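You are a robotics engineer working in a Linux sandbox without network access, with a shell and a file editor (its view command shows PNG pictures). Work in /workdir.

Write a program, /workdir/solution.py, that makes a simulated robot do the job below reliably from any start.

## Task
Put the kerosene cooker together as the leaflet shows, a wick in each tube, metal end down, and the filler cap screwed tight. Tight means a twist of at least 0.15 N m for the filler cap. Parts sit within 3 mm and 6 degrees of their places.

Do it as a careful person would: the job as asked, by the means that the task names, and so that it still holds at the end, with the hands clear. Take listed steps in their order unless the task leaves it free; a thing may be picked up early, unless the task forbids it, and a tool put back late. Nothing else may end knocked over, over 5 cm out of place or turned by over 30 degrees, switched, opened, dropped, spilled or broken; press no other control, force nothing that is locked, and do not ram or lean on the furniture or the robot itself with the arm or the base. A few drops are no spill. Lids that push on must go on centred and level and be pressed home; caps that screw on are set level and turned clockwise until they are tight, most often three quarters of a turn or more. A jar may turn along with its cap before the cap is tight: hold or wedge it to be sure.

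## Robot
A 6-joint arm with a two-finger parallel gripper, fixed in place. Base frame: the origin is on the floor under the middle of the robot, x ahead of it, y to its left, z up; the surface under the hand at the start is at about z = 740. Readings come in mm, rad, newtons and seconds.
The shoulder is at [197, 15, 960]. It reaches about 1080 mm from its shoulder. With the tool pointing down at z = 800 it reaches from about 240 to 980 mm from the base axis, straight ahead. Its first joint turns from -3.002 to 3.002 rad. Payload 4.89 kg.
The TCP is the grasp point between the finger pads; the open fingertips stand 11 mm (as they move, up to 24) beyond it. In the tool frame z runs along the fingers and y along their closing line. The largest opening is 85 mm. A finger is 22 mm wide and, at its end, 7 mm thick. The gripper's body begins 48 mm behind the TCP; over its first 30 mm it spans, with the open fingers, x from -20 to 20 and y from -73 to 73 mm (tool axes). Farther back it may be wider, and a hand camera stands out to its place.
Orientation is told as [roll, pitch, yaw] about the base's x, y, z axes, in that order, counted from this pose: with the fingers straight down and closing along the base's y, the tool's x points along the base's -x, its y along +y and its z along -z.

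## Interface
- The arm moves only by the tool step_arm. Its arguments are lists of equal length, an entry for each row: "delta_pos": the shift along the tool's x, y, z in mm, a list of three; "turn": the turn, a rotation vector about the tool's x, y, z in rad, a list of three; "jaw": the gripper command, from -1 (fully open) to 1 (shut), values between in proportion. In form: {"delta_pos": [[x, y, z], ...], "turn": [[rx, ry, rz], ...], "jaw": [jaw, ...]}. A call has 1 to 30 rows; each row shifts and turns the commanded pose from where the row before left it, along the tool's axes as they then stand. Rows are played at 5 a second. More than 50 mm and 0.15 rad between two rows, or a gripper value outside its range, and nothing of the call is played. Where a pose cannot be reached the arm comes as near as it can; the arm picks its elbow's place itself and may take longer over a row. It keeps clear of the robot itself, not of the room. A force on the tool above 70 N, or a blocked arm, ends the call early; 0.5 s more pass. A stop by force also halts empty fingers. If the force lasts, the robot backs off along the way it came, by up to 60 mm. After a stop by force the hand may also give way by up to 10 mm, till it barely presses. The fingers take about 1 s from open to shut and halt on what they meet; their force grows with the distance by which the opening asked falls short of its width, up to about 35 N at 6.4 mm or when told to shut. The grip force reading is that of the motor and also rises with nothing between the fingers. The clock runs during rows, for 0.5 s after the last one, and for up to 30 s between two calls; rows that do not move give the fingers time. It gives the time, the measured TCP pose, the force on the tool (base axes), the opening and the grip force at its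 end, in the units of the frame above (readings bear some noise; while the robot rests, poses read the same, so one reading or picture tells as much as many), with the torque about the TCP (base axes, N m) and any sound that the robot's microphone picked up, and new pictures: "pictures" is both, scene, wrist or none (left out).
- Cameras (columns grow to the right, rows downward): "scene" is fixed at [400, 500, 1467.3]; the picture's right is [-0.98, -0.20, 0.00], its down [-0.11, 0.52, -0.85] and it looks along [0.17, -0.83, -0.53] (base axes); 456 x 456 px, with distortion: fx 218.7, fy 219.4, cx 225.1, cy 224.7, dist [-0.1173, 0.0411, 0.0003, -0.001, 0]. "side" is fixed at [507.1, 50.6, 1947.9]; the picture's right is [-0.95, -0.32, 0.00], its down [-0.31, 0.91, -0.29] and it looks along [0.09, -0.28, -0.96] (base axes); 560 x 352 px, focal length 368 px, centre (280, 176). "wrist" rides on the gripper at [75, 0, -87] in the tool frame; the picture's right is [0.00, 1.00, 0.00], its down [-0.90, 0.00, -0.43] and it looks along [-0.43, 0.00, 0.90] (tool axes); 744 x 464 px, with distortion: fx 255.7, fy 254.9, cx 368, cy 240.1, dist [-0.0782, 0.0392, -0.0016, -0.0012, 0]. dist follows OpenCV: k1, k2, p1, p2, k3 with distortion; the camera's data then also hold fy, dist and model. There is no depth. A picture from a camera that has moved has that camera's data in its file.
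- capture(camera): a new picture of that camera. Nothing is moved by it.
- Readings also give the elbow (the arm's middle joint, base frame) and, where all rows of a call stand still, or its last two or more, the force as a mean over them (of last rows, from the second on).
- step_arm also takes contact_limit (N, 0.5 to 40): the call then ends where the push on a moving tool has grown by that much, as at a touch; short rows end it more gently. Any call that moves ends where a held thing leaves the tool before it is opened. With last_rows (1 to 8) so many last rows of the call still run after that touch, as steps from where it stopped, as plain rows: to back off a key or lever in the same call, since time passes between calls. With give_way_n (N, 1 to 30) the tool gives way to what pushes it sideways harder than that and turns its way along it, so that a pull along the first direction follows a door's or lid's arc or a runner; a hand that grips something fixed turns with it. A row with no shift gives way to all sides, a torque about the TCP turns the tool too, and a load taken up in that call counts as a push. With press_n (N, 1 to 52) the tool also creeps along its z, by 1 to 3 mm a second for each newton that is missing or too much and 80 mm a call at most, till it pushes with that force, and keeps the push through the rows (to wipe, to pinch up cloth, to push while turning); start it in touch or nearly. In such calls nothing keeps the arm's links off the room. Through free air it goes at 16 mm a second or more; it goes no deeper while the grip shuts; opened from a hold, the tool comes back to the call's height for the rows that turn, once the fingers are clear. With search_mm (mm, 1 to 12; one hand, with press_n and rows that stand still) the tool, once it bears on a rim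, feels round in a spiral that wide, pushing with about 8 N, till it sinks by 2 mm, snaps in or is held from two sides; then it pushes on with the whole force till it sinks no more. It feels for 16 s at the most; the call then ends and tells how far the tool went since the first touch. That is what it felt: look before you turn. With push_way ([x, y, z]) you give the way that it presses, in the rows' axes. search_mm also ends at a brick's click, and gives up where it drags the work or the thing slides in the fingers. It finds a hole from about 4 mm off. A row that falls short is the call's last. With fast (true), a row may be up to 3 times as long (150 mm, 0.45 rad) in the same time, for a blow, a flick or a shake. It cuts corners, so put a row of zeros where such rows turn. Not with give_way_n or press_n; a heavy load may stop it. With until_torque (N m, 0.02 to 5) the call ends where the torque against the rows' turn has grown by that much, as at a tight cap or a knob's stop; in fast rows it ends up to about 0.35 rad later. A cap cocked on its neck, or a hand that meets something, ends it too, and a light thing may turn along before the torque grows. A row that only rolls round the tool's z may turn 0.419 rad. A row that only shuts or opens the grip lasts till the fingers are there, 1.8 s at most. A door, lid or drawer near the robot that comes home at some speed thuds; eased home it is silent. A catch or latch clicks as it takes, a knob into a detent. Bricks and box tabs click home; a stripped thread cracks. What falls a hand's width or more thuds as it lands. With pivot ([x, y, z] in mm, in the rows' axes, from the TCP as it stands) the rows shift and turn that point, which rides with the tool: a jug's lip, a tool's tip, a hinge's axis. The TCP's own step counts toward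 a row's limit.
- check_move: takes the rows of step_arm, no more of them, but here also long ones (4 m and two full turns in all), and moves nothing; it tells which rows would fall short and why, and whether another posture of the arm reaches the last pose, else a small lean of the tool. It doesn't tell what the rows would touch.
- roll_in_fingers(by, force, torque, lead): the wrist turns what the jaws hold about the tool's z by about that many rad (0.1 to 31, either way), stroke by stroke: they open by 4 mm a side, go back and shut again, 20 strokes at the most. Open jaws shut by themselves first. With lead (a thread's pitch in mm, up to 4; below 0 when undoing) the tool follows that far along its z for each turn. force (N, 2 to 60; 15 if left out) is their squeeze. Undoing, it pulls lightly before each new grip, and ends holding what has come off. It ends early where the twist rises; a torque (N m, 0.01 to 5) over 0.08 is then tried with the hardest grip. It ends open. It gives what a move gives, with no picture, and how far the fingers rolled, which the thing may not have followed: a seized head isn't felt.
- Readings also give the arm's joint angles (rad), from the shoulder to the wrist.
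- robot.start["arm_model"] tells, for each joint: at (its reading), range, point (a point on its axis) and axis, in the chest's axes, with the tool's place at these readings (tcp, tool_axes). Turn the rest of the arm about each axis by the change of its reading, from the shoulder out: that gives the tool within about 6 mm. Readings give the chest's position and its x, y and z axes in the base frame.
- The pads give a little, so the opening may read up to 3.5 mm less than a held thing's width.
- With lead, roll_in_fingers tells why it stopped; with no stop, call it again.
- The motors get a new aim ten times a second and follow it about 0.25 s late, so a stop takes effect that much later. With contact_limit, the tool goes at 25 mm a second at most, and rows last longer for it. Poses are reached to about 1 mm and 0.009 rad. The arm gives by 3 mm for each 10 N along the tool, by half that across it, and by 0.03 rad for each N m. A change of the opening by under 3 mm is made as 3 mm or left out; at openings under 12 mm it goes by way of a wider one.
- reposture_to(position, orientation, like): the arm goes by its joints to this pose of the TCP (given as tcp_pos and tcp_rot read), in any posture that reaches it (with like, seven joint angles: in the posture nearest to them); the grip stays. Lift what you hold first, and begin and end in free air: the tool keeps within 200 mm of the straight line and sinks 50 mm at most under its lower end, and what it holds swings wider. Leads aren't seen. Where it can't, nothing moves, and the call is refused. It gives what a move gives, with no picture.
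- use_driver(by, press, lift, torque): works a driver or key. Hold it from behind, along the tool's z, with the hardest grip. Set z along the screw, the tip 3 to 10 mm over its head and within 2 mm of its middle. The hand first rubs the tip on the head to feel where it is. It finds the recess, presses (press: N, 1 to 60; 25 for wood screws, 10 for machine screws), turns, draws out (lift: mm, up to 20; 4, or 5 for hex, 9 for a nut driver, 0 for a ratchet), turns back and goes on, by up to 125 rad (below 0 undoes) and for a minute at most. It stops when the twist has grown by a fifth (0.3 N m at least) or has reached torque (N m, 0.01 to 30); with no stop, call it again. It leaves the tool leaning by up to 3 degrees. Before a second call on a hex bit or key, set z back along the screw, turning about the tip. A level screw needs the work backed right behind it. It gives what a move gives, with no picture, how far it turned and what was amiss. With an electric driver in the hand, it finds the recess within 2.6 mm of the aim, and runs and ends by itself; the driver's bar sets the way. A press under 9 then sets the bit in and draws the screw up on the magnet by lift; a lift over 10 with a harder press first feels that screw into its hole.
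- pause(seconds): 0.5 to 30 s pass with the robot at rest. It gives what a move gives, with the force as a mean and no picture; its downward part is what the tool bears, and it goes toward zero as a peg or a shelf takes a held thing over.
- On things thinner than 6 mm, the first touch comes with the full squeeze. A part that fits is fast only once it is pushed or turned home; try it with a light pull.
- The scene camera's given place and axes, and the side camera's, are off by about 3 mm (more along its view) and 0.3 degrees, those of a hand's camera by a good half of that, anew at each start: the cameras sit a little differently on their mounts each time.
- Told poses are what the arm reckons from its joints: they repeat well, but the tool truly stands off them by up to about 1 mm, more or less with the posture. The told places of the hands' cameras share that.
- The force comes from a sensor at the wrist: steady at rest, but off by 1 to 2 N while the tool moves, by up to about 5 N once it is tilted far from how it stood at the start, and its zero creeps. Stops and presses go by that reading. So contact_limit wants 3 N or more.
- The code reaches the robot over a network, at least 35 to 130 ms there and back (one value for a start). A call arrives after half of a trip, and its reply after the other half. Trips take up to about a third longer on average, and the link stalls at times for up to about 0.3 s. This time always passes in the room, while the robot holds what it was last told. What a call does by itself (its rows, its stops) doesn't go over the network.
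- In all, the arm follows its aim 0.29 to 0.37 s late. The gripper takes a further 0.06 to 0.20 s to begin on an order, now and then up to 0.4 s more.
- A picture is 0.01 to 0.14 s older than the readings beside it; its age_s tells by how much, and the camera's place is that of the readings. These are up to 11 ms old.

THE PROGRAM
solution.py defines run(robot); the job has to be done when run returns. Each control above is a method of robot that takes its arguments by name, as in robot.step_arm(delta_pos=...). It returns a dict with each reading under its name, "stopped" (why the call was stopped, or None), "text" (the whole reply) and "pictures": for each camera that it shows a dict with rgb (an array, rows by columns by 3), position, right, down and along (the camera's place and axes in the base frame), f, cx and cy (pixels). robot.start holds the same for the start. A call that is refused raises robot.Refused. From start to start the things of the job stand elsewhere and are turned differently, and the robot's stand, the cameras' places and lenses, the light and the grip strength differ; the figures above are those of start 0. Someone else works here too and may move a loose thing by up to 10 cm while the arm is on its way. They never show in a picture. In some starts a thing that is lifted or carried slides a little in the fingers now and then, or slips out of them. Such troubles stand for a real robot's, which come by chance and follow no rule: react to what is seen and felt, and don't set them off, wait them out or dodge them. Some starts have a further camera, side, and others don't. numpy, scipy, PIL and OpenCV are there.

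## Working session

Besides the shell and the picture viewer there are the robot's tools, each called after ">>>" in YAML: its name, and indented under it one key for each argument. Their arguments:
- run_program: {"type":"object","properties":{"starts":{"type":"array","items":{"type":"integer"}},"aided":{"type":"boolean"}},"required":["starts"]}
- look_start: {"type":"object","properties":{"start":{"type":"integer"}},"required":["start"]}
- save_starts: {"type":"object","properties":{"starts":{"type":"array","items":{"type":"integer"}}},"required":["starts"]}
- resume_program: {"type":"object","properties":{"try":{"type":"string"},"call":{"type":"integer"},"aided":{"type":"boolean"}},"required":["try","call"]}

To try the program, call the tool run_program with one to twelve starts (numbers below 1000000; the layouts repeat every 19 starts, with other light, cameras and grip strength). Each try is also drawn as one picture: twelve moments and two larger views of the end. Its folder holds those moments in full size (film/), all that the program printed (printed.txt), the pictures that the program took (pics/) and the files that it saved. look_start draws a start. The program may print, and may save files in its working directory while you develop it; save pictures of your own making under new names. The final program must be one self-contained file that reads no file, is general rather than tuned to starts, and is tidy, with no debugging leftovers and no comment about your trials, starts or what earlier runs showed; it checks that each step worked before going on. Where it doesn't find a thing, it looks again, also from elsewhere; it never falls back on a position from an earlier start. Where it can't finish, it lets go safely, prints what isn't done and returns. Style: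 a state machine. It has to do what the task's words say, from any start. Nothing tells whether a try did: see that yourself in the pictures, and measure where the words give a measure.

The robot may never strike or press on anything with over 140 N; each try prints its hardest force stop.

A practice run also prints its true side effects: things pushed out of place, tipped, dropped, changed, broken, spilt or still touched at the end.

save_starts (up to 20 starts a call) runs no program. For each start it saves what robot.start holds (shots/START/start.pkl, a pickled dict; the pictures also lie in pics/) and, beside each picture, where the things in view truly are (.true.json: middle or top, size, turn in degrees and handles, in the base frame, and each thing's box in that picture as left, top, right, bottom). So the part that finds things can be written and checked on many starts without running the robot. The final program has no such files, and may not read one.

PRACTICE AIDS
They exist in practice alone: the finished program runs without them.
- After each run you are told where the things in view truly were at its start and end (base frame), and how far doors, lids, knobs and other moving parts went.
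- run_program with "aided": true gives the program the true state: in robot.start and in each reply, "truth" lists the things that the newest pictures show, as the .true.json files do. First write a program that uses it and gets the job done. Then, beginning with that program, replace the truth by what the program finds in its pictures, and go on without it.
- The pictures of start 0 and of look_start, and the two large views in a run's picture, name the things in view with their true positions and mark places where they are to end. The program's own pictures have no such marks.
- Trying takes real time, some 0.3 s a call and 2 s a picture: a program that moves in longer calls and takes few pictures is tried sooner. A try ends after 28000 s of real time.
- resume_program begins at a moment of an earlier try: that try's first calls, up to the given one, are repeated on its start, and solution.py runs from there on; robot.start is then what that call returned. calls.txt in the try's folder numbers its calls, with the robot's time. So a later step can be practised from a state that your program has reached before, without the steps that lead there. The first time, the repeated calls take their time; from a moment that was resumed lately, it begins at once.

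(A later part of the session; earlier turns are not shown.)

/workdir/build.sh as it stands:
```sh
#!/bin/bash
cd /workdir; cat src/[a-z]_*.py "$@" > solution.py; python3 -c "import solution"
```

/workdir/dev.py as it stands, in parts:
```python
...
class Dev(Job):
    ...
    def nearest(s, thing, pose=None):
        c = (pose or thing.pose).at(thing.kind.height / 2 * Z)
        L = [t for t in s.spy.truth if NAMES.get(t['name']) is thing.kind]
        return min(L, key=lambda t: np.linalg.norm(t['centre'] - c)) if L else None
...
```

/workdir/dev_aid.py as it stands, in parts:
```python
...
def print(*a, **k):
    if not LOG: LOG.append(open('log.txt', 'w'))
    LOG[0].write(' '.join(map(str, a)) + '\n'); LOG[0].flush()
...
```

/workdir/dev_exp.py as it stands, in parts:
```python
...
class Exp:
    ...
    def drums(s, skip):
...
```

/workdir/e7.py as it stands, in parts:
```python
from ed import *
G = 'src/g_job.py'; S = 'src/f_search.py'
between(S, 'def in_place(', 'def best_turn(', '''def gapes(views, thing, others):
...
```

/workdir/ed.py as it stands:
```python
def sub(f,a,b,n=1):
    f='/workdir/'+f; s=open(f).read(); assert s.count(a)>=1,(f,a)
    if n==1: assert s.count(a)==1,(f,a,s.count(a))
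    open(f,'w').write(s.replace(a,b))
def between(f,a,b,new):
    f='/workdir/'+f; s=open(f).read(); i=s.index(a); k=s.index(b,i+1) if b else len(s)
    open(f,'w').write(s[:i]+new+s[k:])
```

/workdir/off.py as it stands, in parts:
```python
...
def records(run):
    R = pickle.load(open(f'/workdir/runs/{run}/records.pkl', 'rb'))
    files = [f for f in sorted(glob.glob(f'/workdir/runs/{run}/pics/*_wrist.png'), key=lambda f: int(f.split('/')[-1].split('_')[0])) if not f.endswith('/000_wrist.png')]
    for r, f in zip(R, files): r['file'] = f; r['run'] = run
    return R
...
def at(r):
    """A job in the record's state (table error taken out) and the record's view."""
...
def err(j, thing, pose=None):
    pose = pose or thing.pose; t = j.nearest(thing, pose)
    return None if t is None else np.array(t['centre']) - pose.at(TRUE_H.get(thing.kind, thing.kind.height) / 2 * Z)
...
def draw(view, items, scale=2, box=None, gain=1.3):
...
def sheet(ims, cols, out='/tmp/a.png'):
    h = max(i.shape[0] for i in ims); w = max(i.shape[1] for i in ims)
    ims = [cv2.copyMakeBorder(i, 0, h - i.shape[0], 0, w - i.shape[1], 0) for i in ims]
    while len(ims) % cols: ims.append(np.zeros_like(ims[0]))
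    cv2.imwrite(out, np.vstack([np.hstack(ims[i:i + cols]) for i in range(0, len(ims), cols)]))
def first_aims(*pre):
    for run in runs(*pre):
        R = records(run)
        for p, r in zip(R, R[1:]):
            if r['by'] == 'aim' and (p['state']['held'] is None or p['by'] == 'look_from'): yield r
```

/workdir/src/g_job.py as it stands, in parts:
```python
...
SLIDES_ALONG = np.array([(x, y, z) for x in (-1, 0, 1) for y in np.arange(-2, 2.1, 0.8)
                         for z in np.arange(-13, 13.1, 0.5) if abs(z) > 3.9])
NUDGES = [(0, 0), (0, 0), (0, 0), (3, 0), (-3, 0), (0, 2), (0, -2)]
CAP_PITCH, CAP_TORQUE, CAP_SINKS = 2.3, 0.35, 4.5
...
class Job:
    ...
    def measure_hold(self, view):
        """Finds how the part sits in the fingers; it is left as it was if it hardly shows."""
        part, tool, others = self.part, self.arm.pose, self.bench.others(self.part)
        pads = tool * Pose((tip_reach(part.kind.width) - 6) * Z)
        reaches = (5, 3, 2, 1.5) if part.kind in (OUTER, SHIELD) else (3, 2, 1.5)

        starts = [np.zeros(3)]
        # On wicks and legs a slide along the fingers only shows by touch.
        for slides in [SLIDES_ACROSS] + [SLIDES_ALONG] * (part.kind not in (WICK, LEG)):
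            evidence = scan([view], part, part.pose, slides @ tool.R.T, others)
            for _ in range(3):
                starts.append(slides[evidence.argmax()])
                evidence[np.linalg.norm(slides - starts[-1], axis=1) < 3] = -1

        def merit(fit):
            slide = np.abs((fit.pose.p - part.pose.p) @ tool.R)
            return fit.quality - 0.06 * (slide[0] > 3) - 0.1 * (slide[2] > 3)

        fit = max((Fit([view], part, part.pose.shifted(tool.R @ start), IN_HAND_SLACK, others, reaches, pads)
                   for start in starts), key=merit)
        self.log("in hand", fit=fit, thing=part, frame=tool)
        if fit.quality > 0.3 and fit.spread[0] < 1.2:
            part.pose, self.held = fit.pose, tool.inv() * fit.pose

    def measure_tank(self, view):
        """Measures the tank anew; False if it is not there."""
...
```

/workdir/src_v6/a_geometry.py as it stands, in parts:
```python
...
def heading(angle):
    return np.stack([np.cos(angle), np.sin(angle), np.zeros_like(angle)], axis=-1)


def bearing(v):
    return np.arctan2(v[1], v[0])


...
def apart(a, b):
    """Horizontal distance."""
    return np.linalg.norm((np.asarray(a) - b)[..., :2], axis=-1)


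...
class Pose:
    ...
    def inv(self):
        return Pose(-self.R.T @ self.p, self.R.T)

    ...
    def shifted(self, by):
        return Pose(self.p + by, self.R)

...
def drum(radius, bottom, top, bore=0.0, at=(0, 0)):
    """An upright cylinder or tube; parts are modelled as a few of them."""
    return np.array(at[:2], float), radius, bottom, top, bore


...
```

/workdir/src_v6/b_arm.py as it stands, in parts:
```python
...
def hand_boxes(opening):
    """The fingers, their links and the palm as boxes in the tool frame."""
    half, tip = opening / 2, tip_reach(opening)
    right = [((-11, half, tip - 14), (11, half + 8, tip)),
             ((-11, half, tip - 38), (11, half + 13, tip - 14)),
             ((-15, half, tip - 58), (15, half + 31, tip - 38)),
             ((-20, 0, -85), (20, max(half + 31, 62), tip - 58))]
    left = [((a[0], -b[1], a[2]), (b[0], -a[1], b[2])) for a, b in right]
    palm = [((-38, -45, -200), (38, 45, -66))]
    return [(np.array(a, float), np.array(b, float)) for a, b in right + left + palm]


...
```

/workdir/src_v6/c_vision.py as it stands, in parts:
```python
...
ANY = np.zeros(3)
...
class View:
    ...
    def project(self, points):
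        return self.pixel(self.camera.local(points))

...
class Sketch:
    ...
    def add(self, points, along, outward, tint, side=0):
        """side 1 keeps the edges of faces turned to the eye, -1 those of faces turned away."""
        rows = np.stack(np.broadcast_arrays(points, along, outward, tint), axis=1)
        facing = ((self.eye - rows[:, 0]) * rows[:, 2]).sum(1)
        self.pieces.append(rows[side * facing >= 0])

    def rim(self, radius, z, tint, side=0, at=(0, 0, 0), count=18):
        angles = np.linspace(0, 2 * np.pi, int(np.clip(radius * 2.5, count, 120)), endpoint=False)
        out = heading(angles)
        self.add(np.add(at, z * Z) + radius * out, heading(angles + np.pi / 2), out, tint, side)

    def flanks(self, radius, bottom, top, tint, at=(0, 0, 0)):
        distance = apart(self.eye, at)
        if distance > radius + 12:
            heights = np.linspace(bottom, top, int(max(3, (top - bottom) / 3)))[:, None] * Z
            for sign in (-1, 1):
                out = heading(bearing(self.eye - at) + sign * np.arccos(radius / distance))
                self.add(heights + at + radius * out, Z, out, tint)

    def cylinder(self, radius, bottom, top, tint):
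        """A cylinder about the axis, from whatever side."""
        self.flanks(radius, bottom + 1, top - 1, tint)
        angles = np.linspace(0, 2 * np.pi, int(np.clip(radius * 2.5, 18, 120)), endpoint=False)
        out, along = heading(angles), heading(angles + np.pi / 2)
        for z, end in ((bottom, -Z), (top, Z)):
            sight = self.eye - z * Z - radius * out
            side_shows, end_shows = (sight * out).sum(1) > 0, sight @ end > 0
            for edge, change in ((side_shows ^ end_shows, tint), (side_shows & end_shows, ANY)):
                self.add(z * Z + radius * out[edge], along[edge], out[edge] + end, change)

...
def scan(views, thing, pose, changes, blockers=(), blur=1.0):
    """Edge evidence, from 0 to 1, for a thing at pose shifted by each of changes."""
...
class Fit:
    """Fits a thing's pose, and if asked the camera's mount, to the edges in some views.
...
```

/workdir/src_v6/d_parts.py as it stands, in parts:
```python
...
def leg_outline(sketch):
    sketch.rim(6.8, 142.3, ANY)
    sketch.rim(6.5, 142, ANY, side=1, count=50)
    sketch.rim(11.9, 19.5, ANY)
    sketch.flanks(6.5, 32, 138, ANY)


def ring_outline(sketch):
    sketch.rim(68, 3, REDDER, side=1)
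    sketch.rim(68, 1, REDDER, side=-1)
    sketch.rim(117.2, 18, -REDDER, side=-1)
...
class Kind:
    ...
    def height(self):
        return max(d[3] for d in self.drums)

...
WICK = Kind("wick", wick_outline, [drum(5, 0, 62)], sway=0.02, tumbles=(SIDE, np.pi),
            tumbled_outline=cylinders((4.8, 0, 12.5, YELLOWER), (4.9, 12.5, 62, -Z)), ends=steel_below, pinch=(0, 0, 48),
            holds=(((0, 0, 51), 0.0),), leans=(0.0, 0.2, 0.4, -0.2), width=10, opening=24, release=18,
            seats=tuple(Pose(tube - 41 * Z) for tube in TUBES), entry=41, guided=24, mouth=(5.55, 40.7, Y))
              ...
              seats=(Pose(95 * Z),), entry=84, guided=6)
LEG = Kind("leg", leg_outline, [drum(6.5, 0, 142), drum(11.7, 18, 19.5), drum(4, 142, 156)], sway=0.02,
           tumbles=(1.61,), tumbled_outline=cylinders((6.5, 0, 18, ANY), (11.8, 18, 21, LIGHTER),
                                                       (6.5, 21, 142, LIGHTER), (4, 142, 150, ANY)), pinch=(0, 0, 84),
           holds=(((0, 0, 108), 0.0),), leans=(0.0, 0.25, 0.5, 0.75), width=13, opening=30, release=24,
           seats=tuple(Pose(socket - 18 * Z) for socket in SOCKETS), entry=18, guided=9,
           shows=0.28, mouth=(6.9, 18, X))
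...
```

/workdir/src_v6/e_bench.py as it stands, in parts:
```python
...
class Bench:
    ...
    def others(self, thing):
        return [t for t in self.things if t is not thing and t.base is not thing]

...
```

View /tmp/a.png

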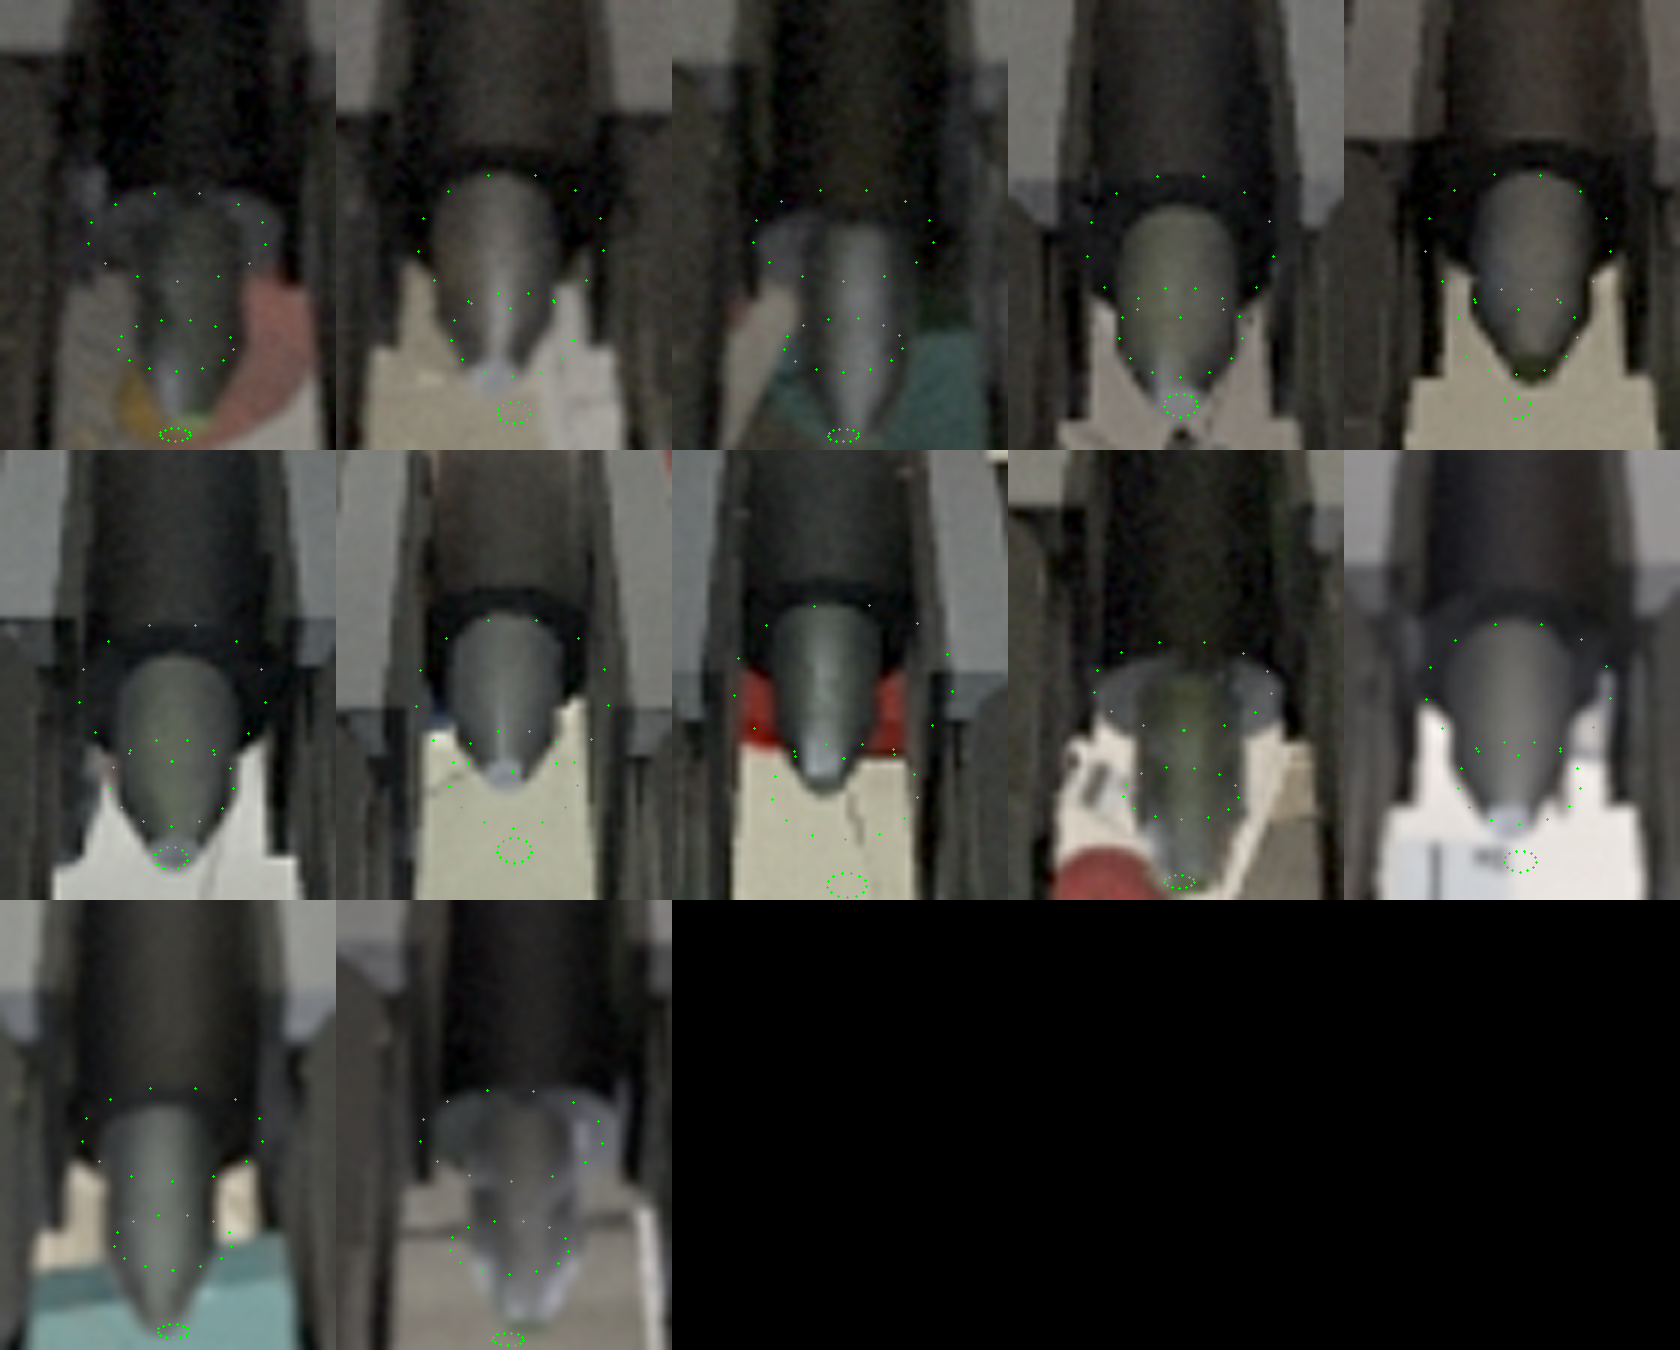

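```bash
cd /workdir && cat src/a_geometry.py | sed -n '1,141p'; grep -n "flanks(" src/*.py
```

```text
"""Assembles the kerosene cooker in the leaflet's order, by wrist camera and touch.

Lengths are in mm, angles in rad, forces in N. A part's frame has its origin in
the middle of its underside and z along its axis; the tank's x points at its neck.
"""
from collections import namedtuple
from dataclasses import dataclass
from itertools import product

import cv2
import numpy as np
from scipy.spatial.transform import Rotation

# ---------------------------------------------------------------- geometry

X, Y, Z = np.eye(3)
TOOL_DOWN = np.diag([-1.0, 1.0, -1.0])


def turn(vector):
    return Rotation.from_rotvec(vector).as_matrix()


def turn_vector(matrix):
    return Rotation.from_matrix(matrix).as_rotvec()


def unit(v):
    return v / np.linalg.norm(v, axis=-1, keepdims=True)


def heading(angle):
    return np.stack([np.cos(angle), np.sin(angle), np.zeros_like(angle)], axis=-1)


def bearing(v):
    return np.arctan2(v[1], v[0])


def wrap(angle, period=2 * np.pi):
    return (angle + period / 2) % period - period / 2


def apart(a, b):
    """Horizontal distance."""
    return np.linalg.norm((np.asarray(a) - b)[..., :2], axis=-1)


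def swing(a, b):
    """The shortest rotation that takes direction a to direction b."""
    axis = np.cross(a, b)
    size = np.linalg.norm(axis)
    return turn(axis / size * np.arctan2(size, a @ b)) if size > 1e-9 else np.eye(3)


class Pose:
    def __init__(self, p=(0, 0, 0), R=None):
        self.p = np.array(p, float)
        self.R = np.eye(3) if R is None else R

    def __mul__(self, other):
        return Pose(self.at(other.p), self.R @ other.R)

    def inv(self):
        return Pose(-self.R.T @ self.p, self.R.T)

    def at(self, points):
        return np.asarray(points, float) @ self.R.T + self.p

    def local(self, points):
        return (np.asarray(points, float) - self.p) @ self.R

    def shifted(self, by):
        return Pose(self.p + by, self.R)

    @property
    def yaw(self):
        return bearing(self.R[:, 0])

    @property
    def tilt(self):
        return np.arccos(np.clip(self.R[2, 2], -1, 1))

    @property
    def tumbled(self):
        return self.tilt > 0.6


def upright(p, yaw=0.0):
    return Pose(p, turn(Z * yaw))


def pointing(yaw, lean=0.0):
    """Tool axes with the camera behind and the fingers leaning toward the bearing yaw."""
    return turn(Z * yaw) @ turn(-Y * lean) @ TOOL_DOWN


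def in_boxes(eye, points, boxes):
    """Whether the sight line from eye to each point passes through one of the boxes."""
    ray = points - eye
    ray = np.where(np.abs(ray) < 1e-9, 1e-9, ray)
    hit = np.zeros(points.shape[:-1], bool)
    for low, high in boxes:
        a, b = (low - eye) / ray, (high - eye) / ray
        near, far = np.minimum(a, b).max(-1), np.maximum(a, b).min(-1)
        hit |= (near < far) & (near < 1) & (far > 0)
    return hit


def drum(radius, bottom, top, bore=0.0, at=(0, 0)):
    """An upright cylinder or tube; parts are modelled as a few of them."""
    return np.array(at[:2], float), radius, bottom, top, bore


def in_drums(eye, points, drums):
    """Whether the sight line from eye to each point passes through one of the drums."""
    ray = points - eye
    rise = np.where(np.abs(ray[..., 2]) < 1e-9, 1e-9, ray[..., 2])
    run = (ray[..., :2] ** 2).sum(-1) + 1e-9
    hit = np.zeros(points.shape[:-1], bool)
    for at, radius, bottom, top, bore in drums:
        a, b = (bottom + 0.4 - eye[2]) / rise, (top - 0.4 - eye[2]) / rise
        first, last = np.maximum(np.minimum(a, b), 0), np.minimum(np.maximum(a, b), 1)
        nearest = np.clip(ray[..., :2] @ (at - eye[:2]) / run, first, last)
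        gaps = [apart(ray[..., :2] * t[..., None], at - eye[:2]) for t in (nearest, first, last)]
        hit |= (first < last) & (gaps[0] < radius - 0.4) & (np.maximum(*gaps[1:]) > bore + 0.4)
    return hit


def from_drums(points, drums):
    """Distance of each point from the nearest of the drums, below zero inside."""
    least = np.full(points.shape[:-1], np.inf)
    for at, radius, bottom, top, bore in drums:
        out = apart(points[..., :2], at)
        side = np.maximum(out - radius, bore - out) if bore else out - radius
        end = np.maximum(points[..., 2] - top, bottom - points[..., 2])
        least = np.minimum(least, np.where((side > 0) & (end > 0), np.hypot(side, end),
                                           np.maximum(side, end)))
    return least


src/c_vision.py:91:    def flanks(self, radius, bottom, top, tint, at=(0, 0, 0)):
src/c_vision.py:101:        self.flanks(radius, bottom + 1, top - 1, tint)
src/d_parts.py:34:    sketch.flanks(17.1, 2, 14, -YELLOWER)
src/d_parts.py:41:    sketch.flanks(4.8, 14, 60, ANY)
src/d_parts.py:53:    sketch.flanks(49, 4, 70, ANY)
src/d_parts.py:67:    sketch.flanks(6.5, 32, 138, ANY)
```

```bash
cd /workdir && python3 - <<'EOF'
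from ed import *
between('src/c_vision.py', '    def flanks(self', '    def cylinder(self', '''    def flanks(self, radius, bottom, top, tint, taper=0.0, spacing=3.0):
        """The two sides of a cylinder, or of a cone whose radius changes by taper per mm of height."""
        distance = apart(self.eye, Z)
        across = radius + taper * (self.eye[2] - bottom)
        if distance > abs(across) + 12:
            heights = np.linspace(bottom, top, int(max(3, (top - bottom) / spacing)))[:, None]
            for sign in (-1, 1):
                out = heading(bearing(self.eye) + sign * np.arccos(across / distance))
                self.add(heights * Z + (radius + taper * (heights - bottom)) * out, Z + taper * out, out, tint)

''')
sub('src/d_parts.py', '''    sketch.rim(11.9, 19.5, ANY)
    sketch.flanks(6.5, 32, 138, ANY)
''', '''    sketch.rim(11.9, 19.5, ANY)
    sketch.flanks(6.5, 32, 138, ANY)
    sketch.rim(4, 142, ANY, side=1, count=30)
    sketch.flanks(4, 142.5, 148, ANY, spacing=0.6)
    sketch.flanks(4, 148.5, 156, ANY, taper=-0.35, spacing=0.6)
    sketch.rim(1.4, 156, ANY, side=-1, count=10)
''')
sub('src/d_parts.py', 'drum(4, 142, 156)]', 'drum(4, 142, 148), drum(1.4, 148, 156)]')
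EOF
./build.sh dev.py && cat > t_pin.py <<'EOF'
from off import *
rs = [r for r in first_aims('027', '021') if r['state']['things'][r['state']['part']][0] == 'leg']
ims = []
for r in rs[:5] + [r for r in rs if r['run'].endswith('155')] + rs[-4:]:
    j, v = at(r)
    t = j.nearest(j.part)
    if r['run'].endswith('155') and r['n'] == 277: j.part.pose = j.part.pose.shifted(-15 * Z)
    j.measure_hold(v)
    print(r['run'], r['n'], 'lean %.2f' % np.arccos(-j.arm.pose.R[2, 2]), err(j, j.part) @ j.arm.pose.R, t['tilt'], j.logged[-1][1]['fit'].quality)
    uv = v.project(j.part.pose.at([0, 0, 145.0]))
    x0, y0 = int(uv[0] - 28), int(uv[1] - 45)
    ims.append(draw(v, [(j.part, j.part.pose, j.bench.others(j.part))], 6, (x0, y0, x0 + 56, y0 + 80), 1.4))
sheet(ims, 6)
EOF
python3 t_pin.py
```

```text
027_start149 295 lean 0.24 [ 1.2  0.4 -0.2] 0 0.8295324853996733
027_start149 316 lean 0.01 [ 0.3 -0.8 -0.2] 0 0.4669110918683665
027_start149 338 lean 0.25 [-1.1  0.2  0.1] 1 0.5617650458306978
027_start150 297 lean 0.01 [ 2.6 -0.9  0.4] 0 0.6207033381969841
027_start150 322 lean 0.00 [ 0.7 -0.5  0.2] 0 0.5094046651843994
027_start155 255 lean 0.01 [ 0.5 -1.2  0.1] 0 0.6282492873629903
027_start155 277 lean 0.00 [-0.6 -1.2  0.5] 0 0.6794082757673765
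027_start155 381 lean 0.08 [ 2.   0.6 22.5] 6 0.518232514356312
021_start106 319 lean 0.25 [-1.1 -1.4 -0. ] 0 0.6756758725465234
021_start107 280 lean 0.01 [-0.1  1.7  0.5] 1 0.5495110558251203
021_start107 299 lean 0.26 [-0.7  0.1  0.5] 2 0.5606395512126213
021_start107 318 lean 0.25 [0.6 2.4 0.7] 0 0.677542926429154
```

View /tmp/a.png

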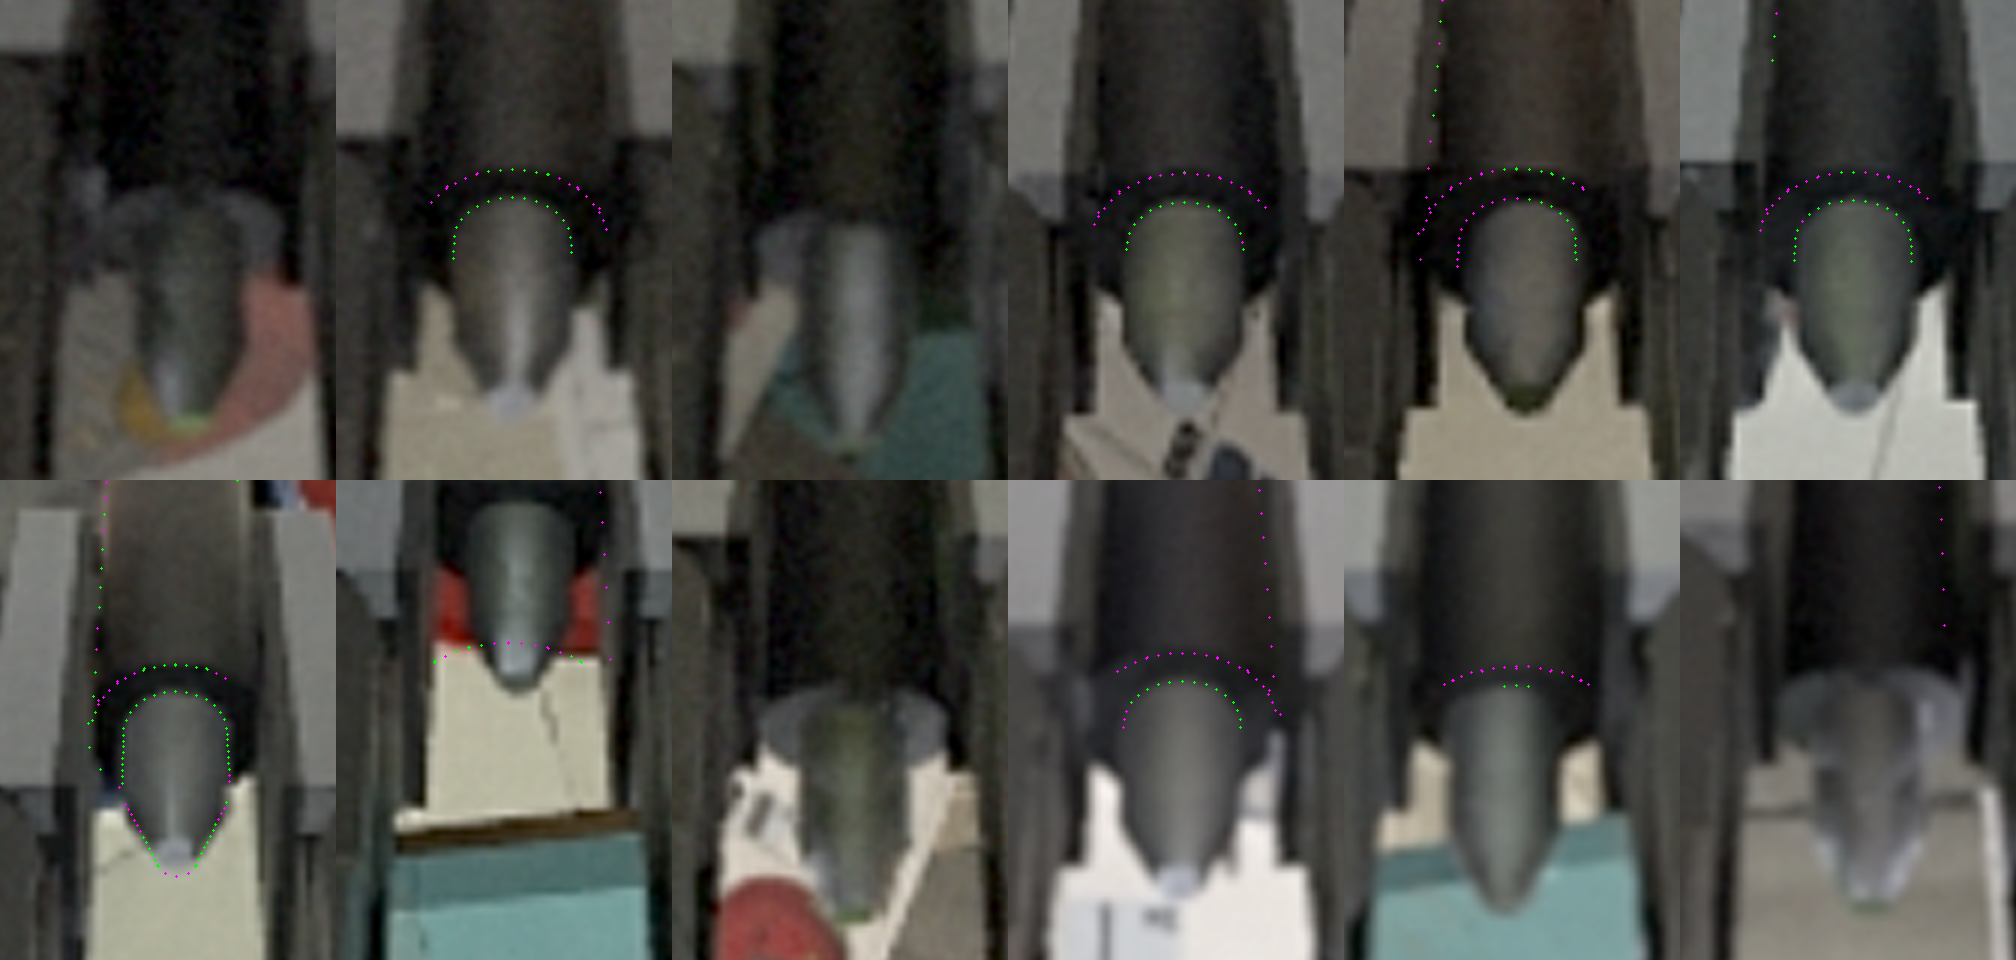

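```bash
cd /workdir && cat > t_gap.py <<'EOF'
from off import *
R = records('027_start155')
ims = []
for r in [next(r for r in R if r['n'] == 255), R[3], next(r for r in R if r['by'] == 'locate' and 20 < r['width'] < 35)]:
    j, v = at(r)
    im = (255 * (v.rgb[..., ::-1] / 255) ** (1 / 1.4)).astype(np.uint8).copy()
    for z in range(-60, 0, 10):
        for x, c in ((0, (0, 255, 0)), (20, (0, 0, 255))):
            uv = v.project(v.tool.at([x, 0, z])).astype(int)
            cv2.circle(im, tuple(uv), 2, c, -1); cv2.putText(im, str(z), tuple(uv + [5 + 40 * (x > 0), 3]), 0, 0.35, c)
    ims.append(cv2.resize(im[150:, 218:518], None, fx=2, fy=2))
sheet(ims, 3)
EOF
python3 t_gap.py
```

```text
(no output)
```

View /tmp/a.png

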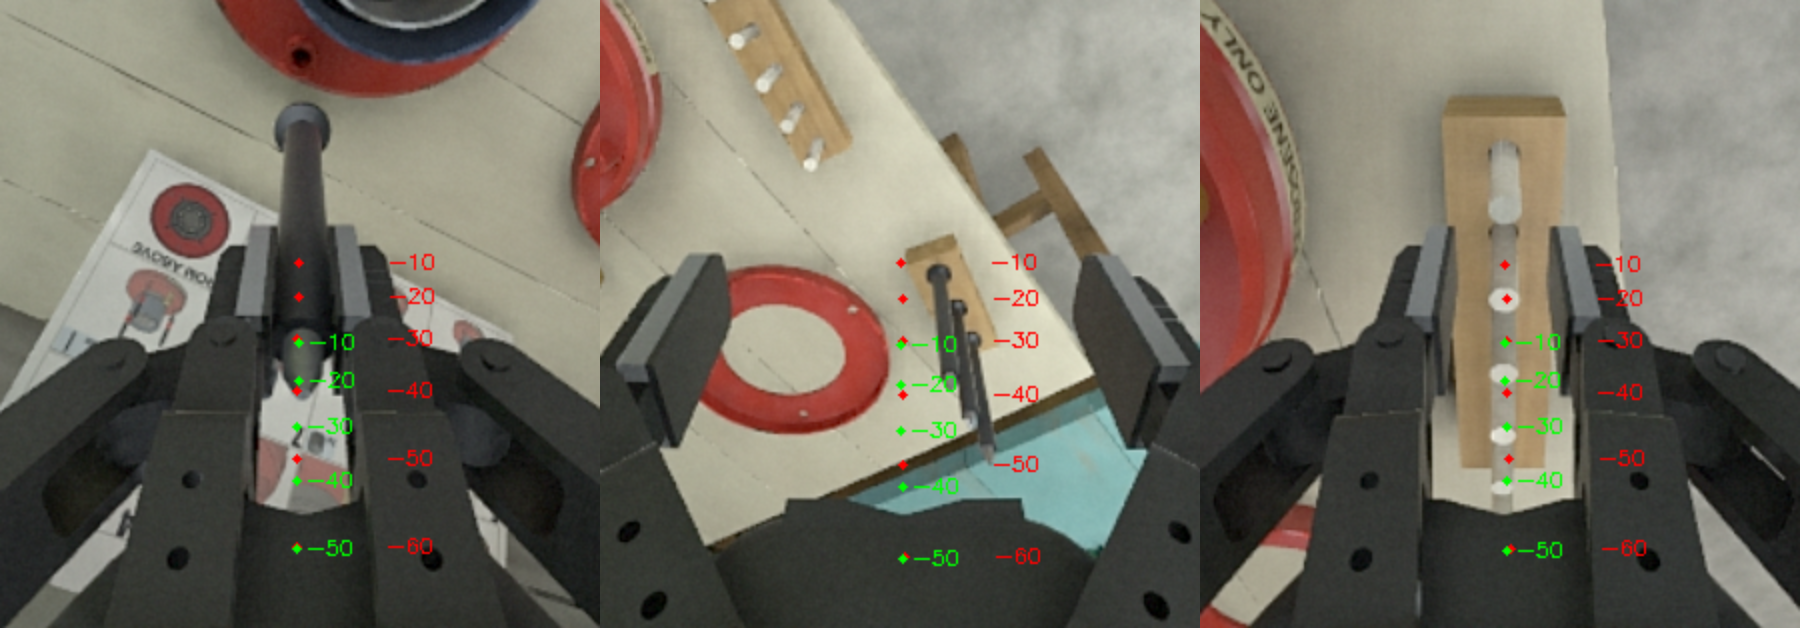

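```bash
cd /workdir && python3 - <<'EOF'
from ed import *
sub('src/b_arm.py', '''             ((-20, 0, -85), (20, max(half + 31, 62), tip - 58))]
''', '''             ((-20, half, -85), (20, max(half + 31, 62), tip - 58))]
''')
sub('src/b_arm.py', '''    palm = [((-38, -45, -200), (38, 45, -66))]
''', '''    palm = [((-20, -42, -66), (20, 42, -49)), ((-38, -45, -200), (38, 45, -66))]
''')
sub('src/b_arm.py', '''"""The fingers, their links and the palm as boxes in the tool frame."""''', '''"""The fingers, their links, the palm and the body as boxes in the tool frame."""''')
EOF
./build.sh dev.py && python3 t_pin.py
```

```text
027_start149 295 lean 0.24 [ 0.7  0.2 -0.2] 0 0.5835185867367368
027_start149 316 lean 0.01 [-0.4  0.6  0.3] 0 0.4870046645048119
027_start149 338 lean 0.25 [-0.4 -1.5  0.6] 1 0.4611466720791682
027_start150 297 lean 0.01 [ 2.5 -0.9  0.6] 0 0.6151594611314627
027_start150 322 lean 0.00 [ 0.9 -0.5 -0.1] 0 0.5213577274013969
027_start155 255 lean 0.01 [ 0.5 -1.3  0.2] 0 0.6284860768650151
027_start155 277 lean 0.00 [-0.6 -1.2  0.5] 0 0.6794082757673765
027_start155 381 lean 0.08 [ 1.8  0.8 22.5] 6 0.46273438983662113
021_start106 319 lean 0.25 [ 0.  -1.4  0.1] 0 0.626595164370385
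021_start107 280 lean 0.01 [-0.2  1.8  0.7] 1 0.5678979619974043
021_start107 299 lean 0.26 [-0.6  1.8  0.6] 2 0.502132177179636
021_start107 318 lean 0.25 [0.4 2.3 0.6] 0 0.54204057329366
```

View /tmp/a.png

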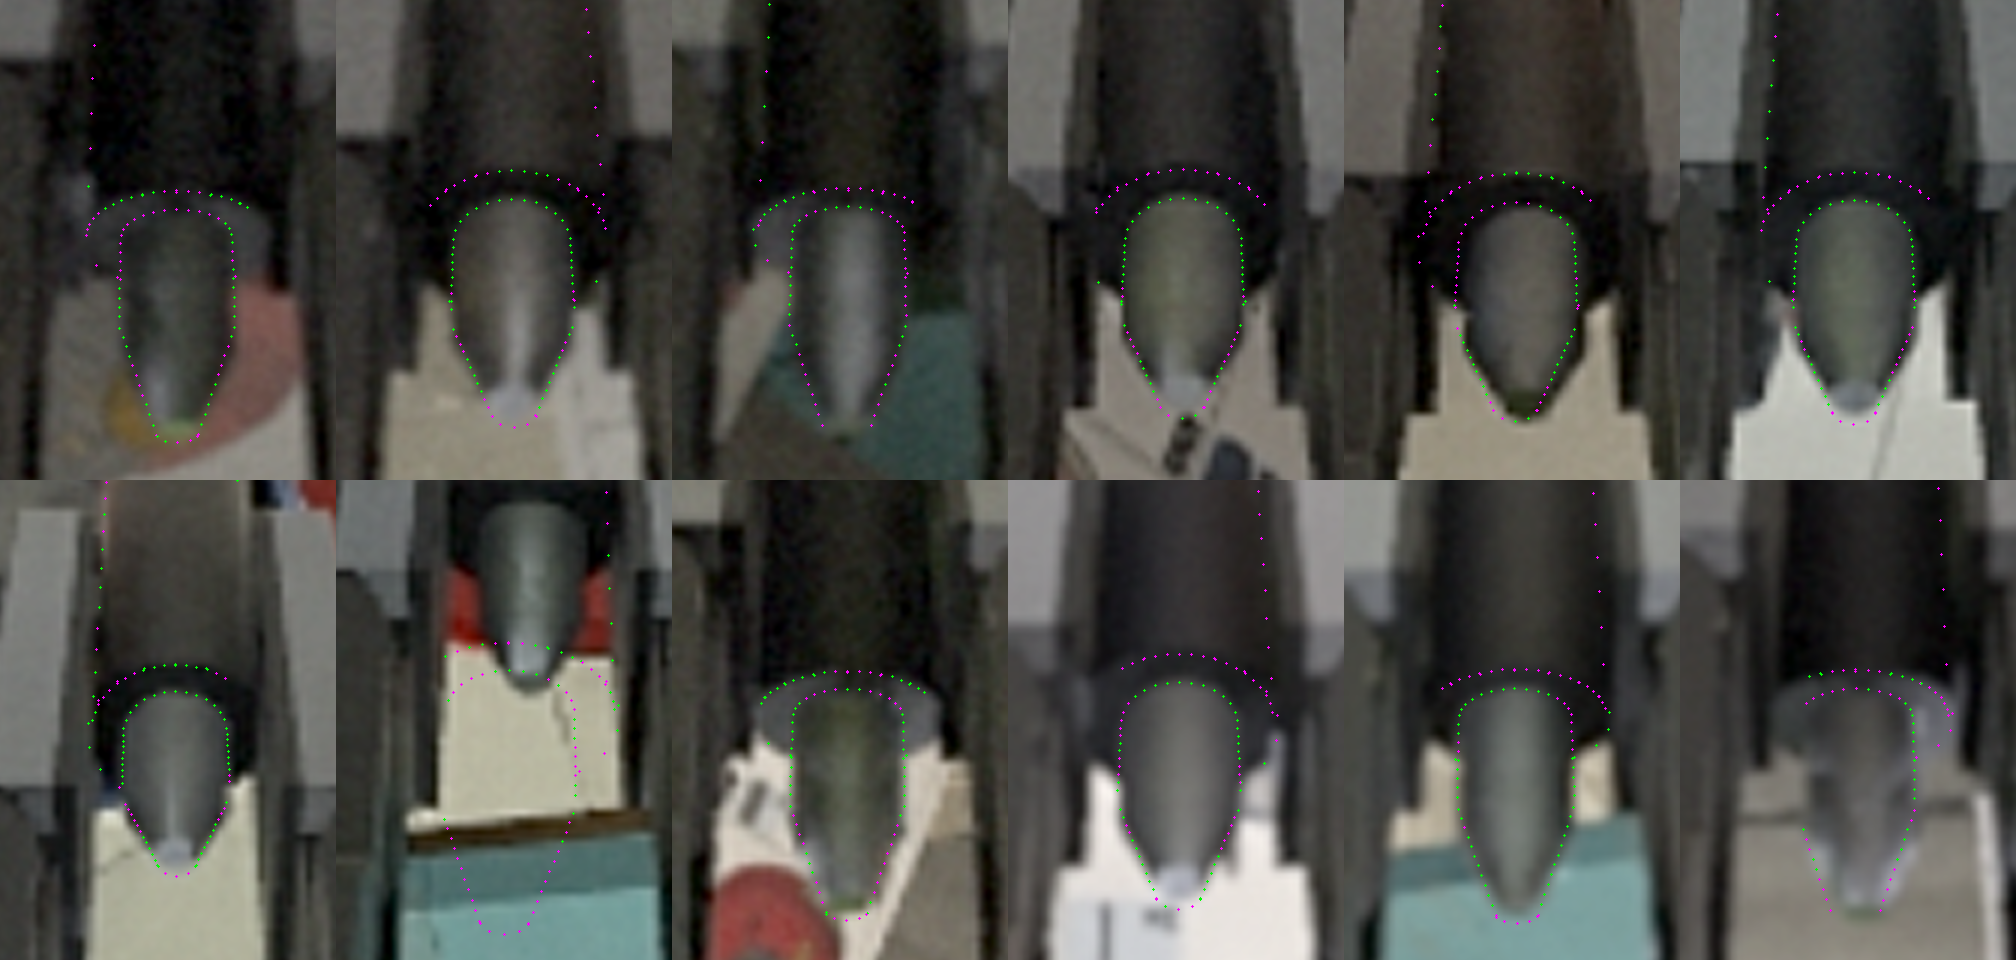

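```bash
cd /workdir && cat > t_pin2.py <<'EOF'
from off import *
rs = [r for r in first_aims('027', '021') if r['state']['things'][r['state']['part']][0] == 'leg' and not (r['run'].endswith('155') and r['n'] > 270)]
S = []
for r in rs:
    j, v = at(r); j.measure_hold(v); S.append((j, v))
def outline(r, z1, z2, r2):
    def f(sketch):
        sketch.rim(r, 142, ANY, side=1, count=30)
        sketch.flanks(r, 142.5, z1 - .3, ANY, spacing=0.6)
        sketch.flanks(r, z1, z2, ANY, taper=(r2 - r) / (z2 - z1), spacing=0.6)
        sketch.rim(r2, z2, ANY, side=-1, count=10)
    return f
for r, z1, z2, r2 in [(4, 148.5, 156, 1.4), (4, 150, 156, 1.4), (4, 150, 155.5, 1.5), (4, 151, 156, 1.5), (4, 150, 156, 1.0), (4.2, 150, 156, 1.2), (3.8, 150, 156, 1.2), (4, 149, 155, 1.5), (4, 151, 156, 1.0)]:
    LEG.outline = outline(r, z1, z2, r2); LEG.drums[2] = drum(r, 142, z1 - .3); LEG.drums[3] = drum(r2, z1, z2)
    F = [Fit([v], j.part, j.part.pose, (1, 1, 0.3, 0, 0, 0), (), (2, 1.5)) for j, v in S]
    G = [Fit([v], j.part, j.part.pose, (1, 1, 10, 0, 0, 0), (), (2, 1.5, 1.5)) for j, v in S]
    dz = [g.pose.p[2] - j.part.pose.p[2] for g, (j, v) in zip(G, S)]
    print(r, z1, z2, r2, 'q %.3f' % np.mean([f.quality for f in F]), 'free z: %.1f sd %.1f' % (np.mean(dz), np.std(dz)))
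EOF
python3 t_pin2.py
```

```text
4 148.5 156 1.4 q 0.649 free z: 0.4 sd 0.5
4 150 156 1.4 q 0.728 free z: -0.4 sd 0.4
4 150 155.5 1.5 q 0.771 free z: -0.3 sd 0.4
4 151 156 1.5 q 0.648 free z: -0.9 sd 0.7
4 150 156 1.0 q 0.752 free z: -0.0 sd 0.4
4.2 150 156 1.2 q 0.699 free z: -0.8 sd 0.5
3.8 150 156 1.2 q 0.719 free z: 0.3 sd 0.5
4 149 155 1.5 q 0.745 free z: 0.5 sd 0.5
4 151 156 1.0 q 0.727 free z: -0.5 sd 0.5
```

```bash
cd /workdir && python3 - <<'EOF'
from ed import *
sub('src/d_parts.py', '''    sketch.flanks(4, 142.5, 148, ANY, spacing=0.6)
    sketch.flanks(4, 148.5, 156, ANY, taper=-0.35, spacing=0.6)
    sketch.rim(1.4, 156, ANY, side=-1, count=10)
''', '''    sketch.flanks(4, 142.5, 149.5, ANY, spacing=0.6)
    sketch.flanks(4, 150, 155.5, ANY, taper=-0.46, spacing=0.6)
    sketch.rim(1.5, 155.5, ANY, side=-1, count=10)
''')
sub('src/d_parts.py', 'drum(4, 142, 148), drum(1.4, 148, 156)]', 'drum(4, 142, 150), drum(1.5, 150, 155.5)]')
sub('src/g_job.py', "for z in np.arange(-13, 13.1, 0.5) if abs(z) > 3.9])", "for z in np.arange(-13, 20.1, 0.5) if abs(z) > 3.9])")
sub('src/g_job.py', "(part.kind not in (WICK, LEG))", "(part.kind not in NOZ)")
sub('src/g_job.py', "NUDGES = [", "NOZ = [WICK]\nNUDGES = [")
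EOF
./build.sh dev.py && cat > t_syn.py <<'EOF'
from off import *
from multiprocessing import Pool
kind = sys.argv[1]
if len(sys.argv) > 2: exec(sys.argv[2])
SL = [(0, 0), (6, 0), (-6, 0), (10, 0), (0, 5), (0, 10), (0, 15), (0, -6), (0, -10)]
def one(r):
    j, v = at(r); R = j.arm.pose.R; p0 = j.part.pose
    j.measure_tank(v); o = err(j, j.bench.tank); o = o if o is not None and np.linalg.norm(o) < 5 else np.zeros(3)
    e0 = err(j, j.part)
    if e0 is None: return None
    slid = np.linalg.norm(e0 - o) > 3.5
    out = []
    for x, z in SL[:1 if slid else None]:
        j.part.pose = p0.shifted(-R @ [x, 0, z]); j.held = j.arm.pose.inv() * j.part.pose
        j.measure_hold(v)
        out.append(np.r_[(err(j, j.part) - o) @ R, j.logged[-1][1]['fit'].quality, np.degrees(j.part.pose.tilt)])
    return r['run'], r['n'], slid, (e0 - o) @ R, np.array(out), np.arccos(-R[2, 2])
rs = [r for r in first_aims('027', '021', '014') if r['state']['things'][r['state']['part']][0] == kind]
rs = rs[::max(1, len(rs) // 70)]
out = [o for o in Pool(2).map(one, rs) if o]
A = np.array([o[4] for o in out if not o[2]])
print(len(A))
for k, s in enumerate(SL):
    E = A[:, k]
    print(s, 'bad z>3: %d  bad xy>2.5: %d' % ((np.abs(E[:, 2]) > 3).sum(), (np.hypot(E[:, 0], E[:, 1]) > 2.5).sum()), 'med', np.median(E, 0), 'sd', E.std(0))
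for o in out:
    if o[2]: print('slid', o[0], o[1], 'lean %.2f' % o[5], o[3], '->', o[4][0])
    elif np.linalg.norm(o[4][0, :3]) > 2.5: print('false', o[0], o[1], 'lean %.2f' % o[5], o[3], '->', o[4][0])
EOF
time python3 t_syn.py leg
```

```text
70
(0, 0) bad z>3: 0  bad xy>2.5: 1 med [ 0.7 -0.2 -0.6  0.6  0.6] sd [0.8 0.8 0.6 0.1 0.3]
(6, 0) bad z>3: 0  bad xy>2.5: 1 med [ 0.7 -0.3 -0.6  0.6  0.6] sd [0.7 0.8 0.4 0.1 0.3]
(-6, 0) bad z>3: 0  bad xy>2.5: 1 med [ 0.7 -0.3 -0.6  0.6  0.6] sd [0.8 0.8 0.4 0.1 0.3]
(10, 0) bad z>3: 1  bad xy>2.5: 4 med [ 0.7 -0.3 -0.6  0.6  0.6] sd [1.7 0.8 1.1 0.1 0.3]
(0, 5) bad z>3: 42  bad xy>2.5: 19 med [-1.3 -0.3  3.4  0.6  0.7] sd [1.7 0.8 2.  0.1 0.3]
(0, 10) bad z>3: 9  bad xy>2.5: 4 med [-0.  -0.4  0.2  0.6  0.5] sd [1.9 0.8 3.1 0.1 0.3]
(0, 15) bad z>3: 28  bad xy>2.5: 9 med [ 0.2 -0.4  1.4  0.6  0.6] sd [2.4 0.7 6.9 0.1 0.3]
(0, -6) bad z>3: 6  bad xy>2.5: 6 med [-0.1 -0.3  0.3  0.6  0.6] sd [1.8 0.8 2.1 0.1 0.3]
(0, -10) bad z>3: 2  bad xy>2.5: 3 med [-0.2 -0.4  0.3  0.6  0.5] sd [2.  0.8 2.  0.1 0.3]
slid 027_start155 277 lean 0.00 [ 1.6  1.  14.4] -> [-0.   0.  -0.4  0.8  0.7]
slid 027_start155 381 lean 0.08 [-10.4  -3.1  21.8] -> [-3.7  0.4 21.5  0.5  0.8]
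false 027_start156 321 lean 0.25 [-0.7 -1.1 -0.5] -> [-1.2 -0.4  2.7  0.7  2. ]
false 027_start156 342 lean 0.50 [ 2.3 -0.7 -2.5] -> [ 2.  -0.9 -2.6  0.6  0.3]
false 021_start106 296 lean 0.01 [ 1.1  0.2 -1.1] -> [ 1.9  2.  -1.2  0.6  0.6]
real	1m8.925s
user	2m9.984s
sys	0m2.892s
```

```bash
cd /workdir && python3 - <<'EOF'
from ed import *
between('src/g_job.py', 'SLIDES_ACROSS = ', 'NUDGES = [', '''# How a part may have slid in the fingers (tool axes): across them, or along them within three spans.
SLIDES = [np.array(list(product(xs, np.arange(-2, 2.1, 0.8), zs)))
          for xs, zs in [(np.arange(-12, 12.1, 0.5), [0])]
          + [((-1, 0, 1), np.arange(low, low + 8.6, 0.5)) for low in (-12.5, 4, 12.5)]]
''')
between('src/g_job.py', '        starts = [np.zeros(3)]', '        def merit(fit):', '''        starts = [np.zeros(3)]
        # On a wick, a slide along the fingers only shows by touch.
        for slides in SLIDES[:1] if part.kind is WICK else SLIDES:
            middle = slides.mean(0)
            evidence = scan([view], part, part.pose.shifted(tool.R @ middle), (slides - middle) @ tool.R.T, others)
            for _ in range(2 if middle[2] else 3):
                starts.append(slides[evidence.argmax()])
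                evidence[np.linalg.norm(slides - starts[-1], axis=1) < 3] = -1

''')
EOF
grep -n "NOZ" src/*.py; ./build.sh dev.py && time python3 t_syn.py leg
```

```text
70
(0, 0) bad z>3: 0  bad xy>2.5: 1 med [ 0.7 -0.2 -0.6  0.6  0.6] sd [0.8 0.8 0.4 0.1 0.3]
(6, 0) bad z>3: 0  bad xy>2.5: 1 med [ 0.7 -0.3 -0.6  0.6  0.6] sd [0.7 0.8 0.4 0.1 0.3]
(-6, 0) bad z>3: 1  bad xy>2.5: 2 med [ 0.7 -0.3 -0.6  0.6  0.6] sd [1.1 0.8 0.8 0.1 0.3]
(10, 0) bad z>3: 2  bad xy>2.5: 4 med [ 0.7 -0.3 -0.6  0.6  0.6] sd [2.  0.8 1.5 0.1 0.3]
(0, 5) bad z>3: 42  bad xy>2.5: 19 med [-1.3 -0.3  3.4  0.6  0.7] sd [1.7 0.8 2.  0.1 0.3]
(0, 10) bad z>3: 7  bad xy>2.5: 5 med [-0.2 -0.4  0.4  0.6  0.5] sd [1.9 0.8 3.2 0.1 0.3]
(0, 15) bad z>3: 7  bad xy>2.5: 5 med [-0.2 -0.4  0.5  0.6  0.6] sd [1.3 0.8 6.  0.1 0.3]
(0, -6) bad z>3: 6  bad xy>2.5: 6 med [-0.1 -0.3  0.4  0.6  0.5] sd [1.8 0.8 2.1 0.1 0.3]
(0, -10) bad z>3: 2  bad xy>2.5: 3 med [ 0.1 -0.4  0.1  0.6  0.5] sd [2.  0.8 2.  0.1 0.3]
slid 027_start155 277 lean 0.00 [ 1.6  1.  14.4] -> [-0.   0.  -0.4  0.8  0.7]
slid 027_start155 381 lean 0.08 [-10.4  -3.1  21.8] -> [-3.7  0.4 21.5  0.5  0.8]
false 027_start156 342 lean 0.50 [ 2.3 -0.7 -2.5] -> [ 2.  -0.9 -2.6  0.6  0.3]
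false 021_start106 296 lean 0.01 [ 1.1  0.2 -1.1] -> [ 1.9  2.  -1.2  0.6  0.6]
real	1m35.612s
user	3m1.430s
sys	0m0.534s
```

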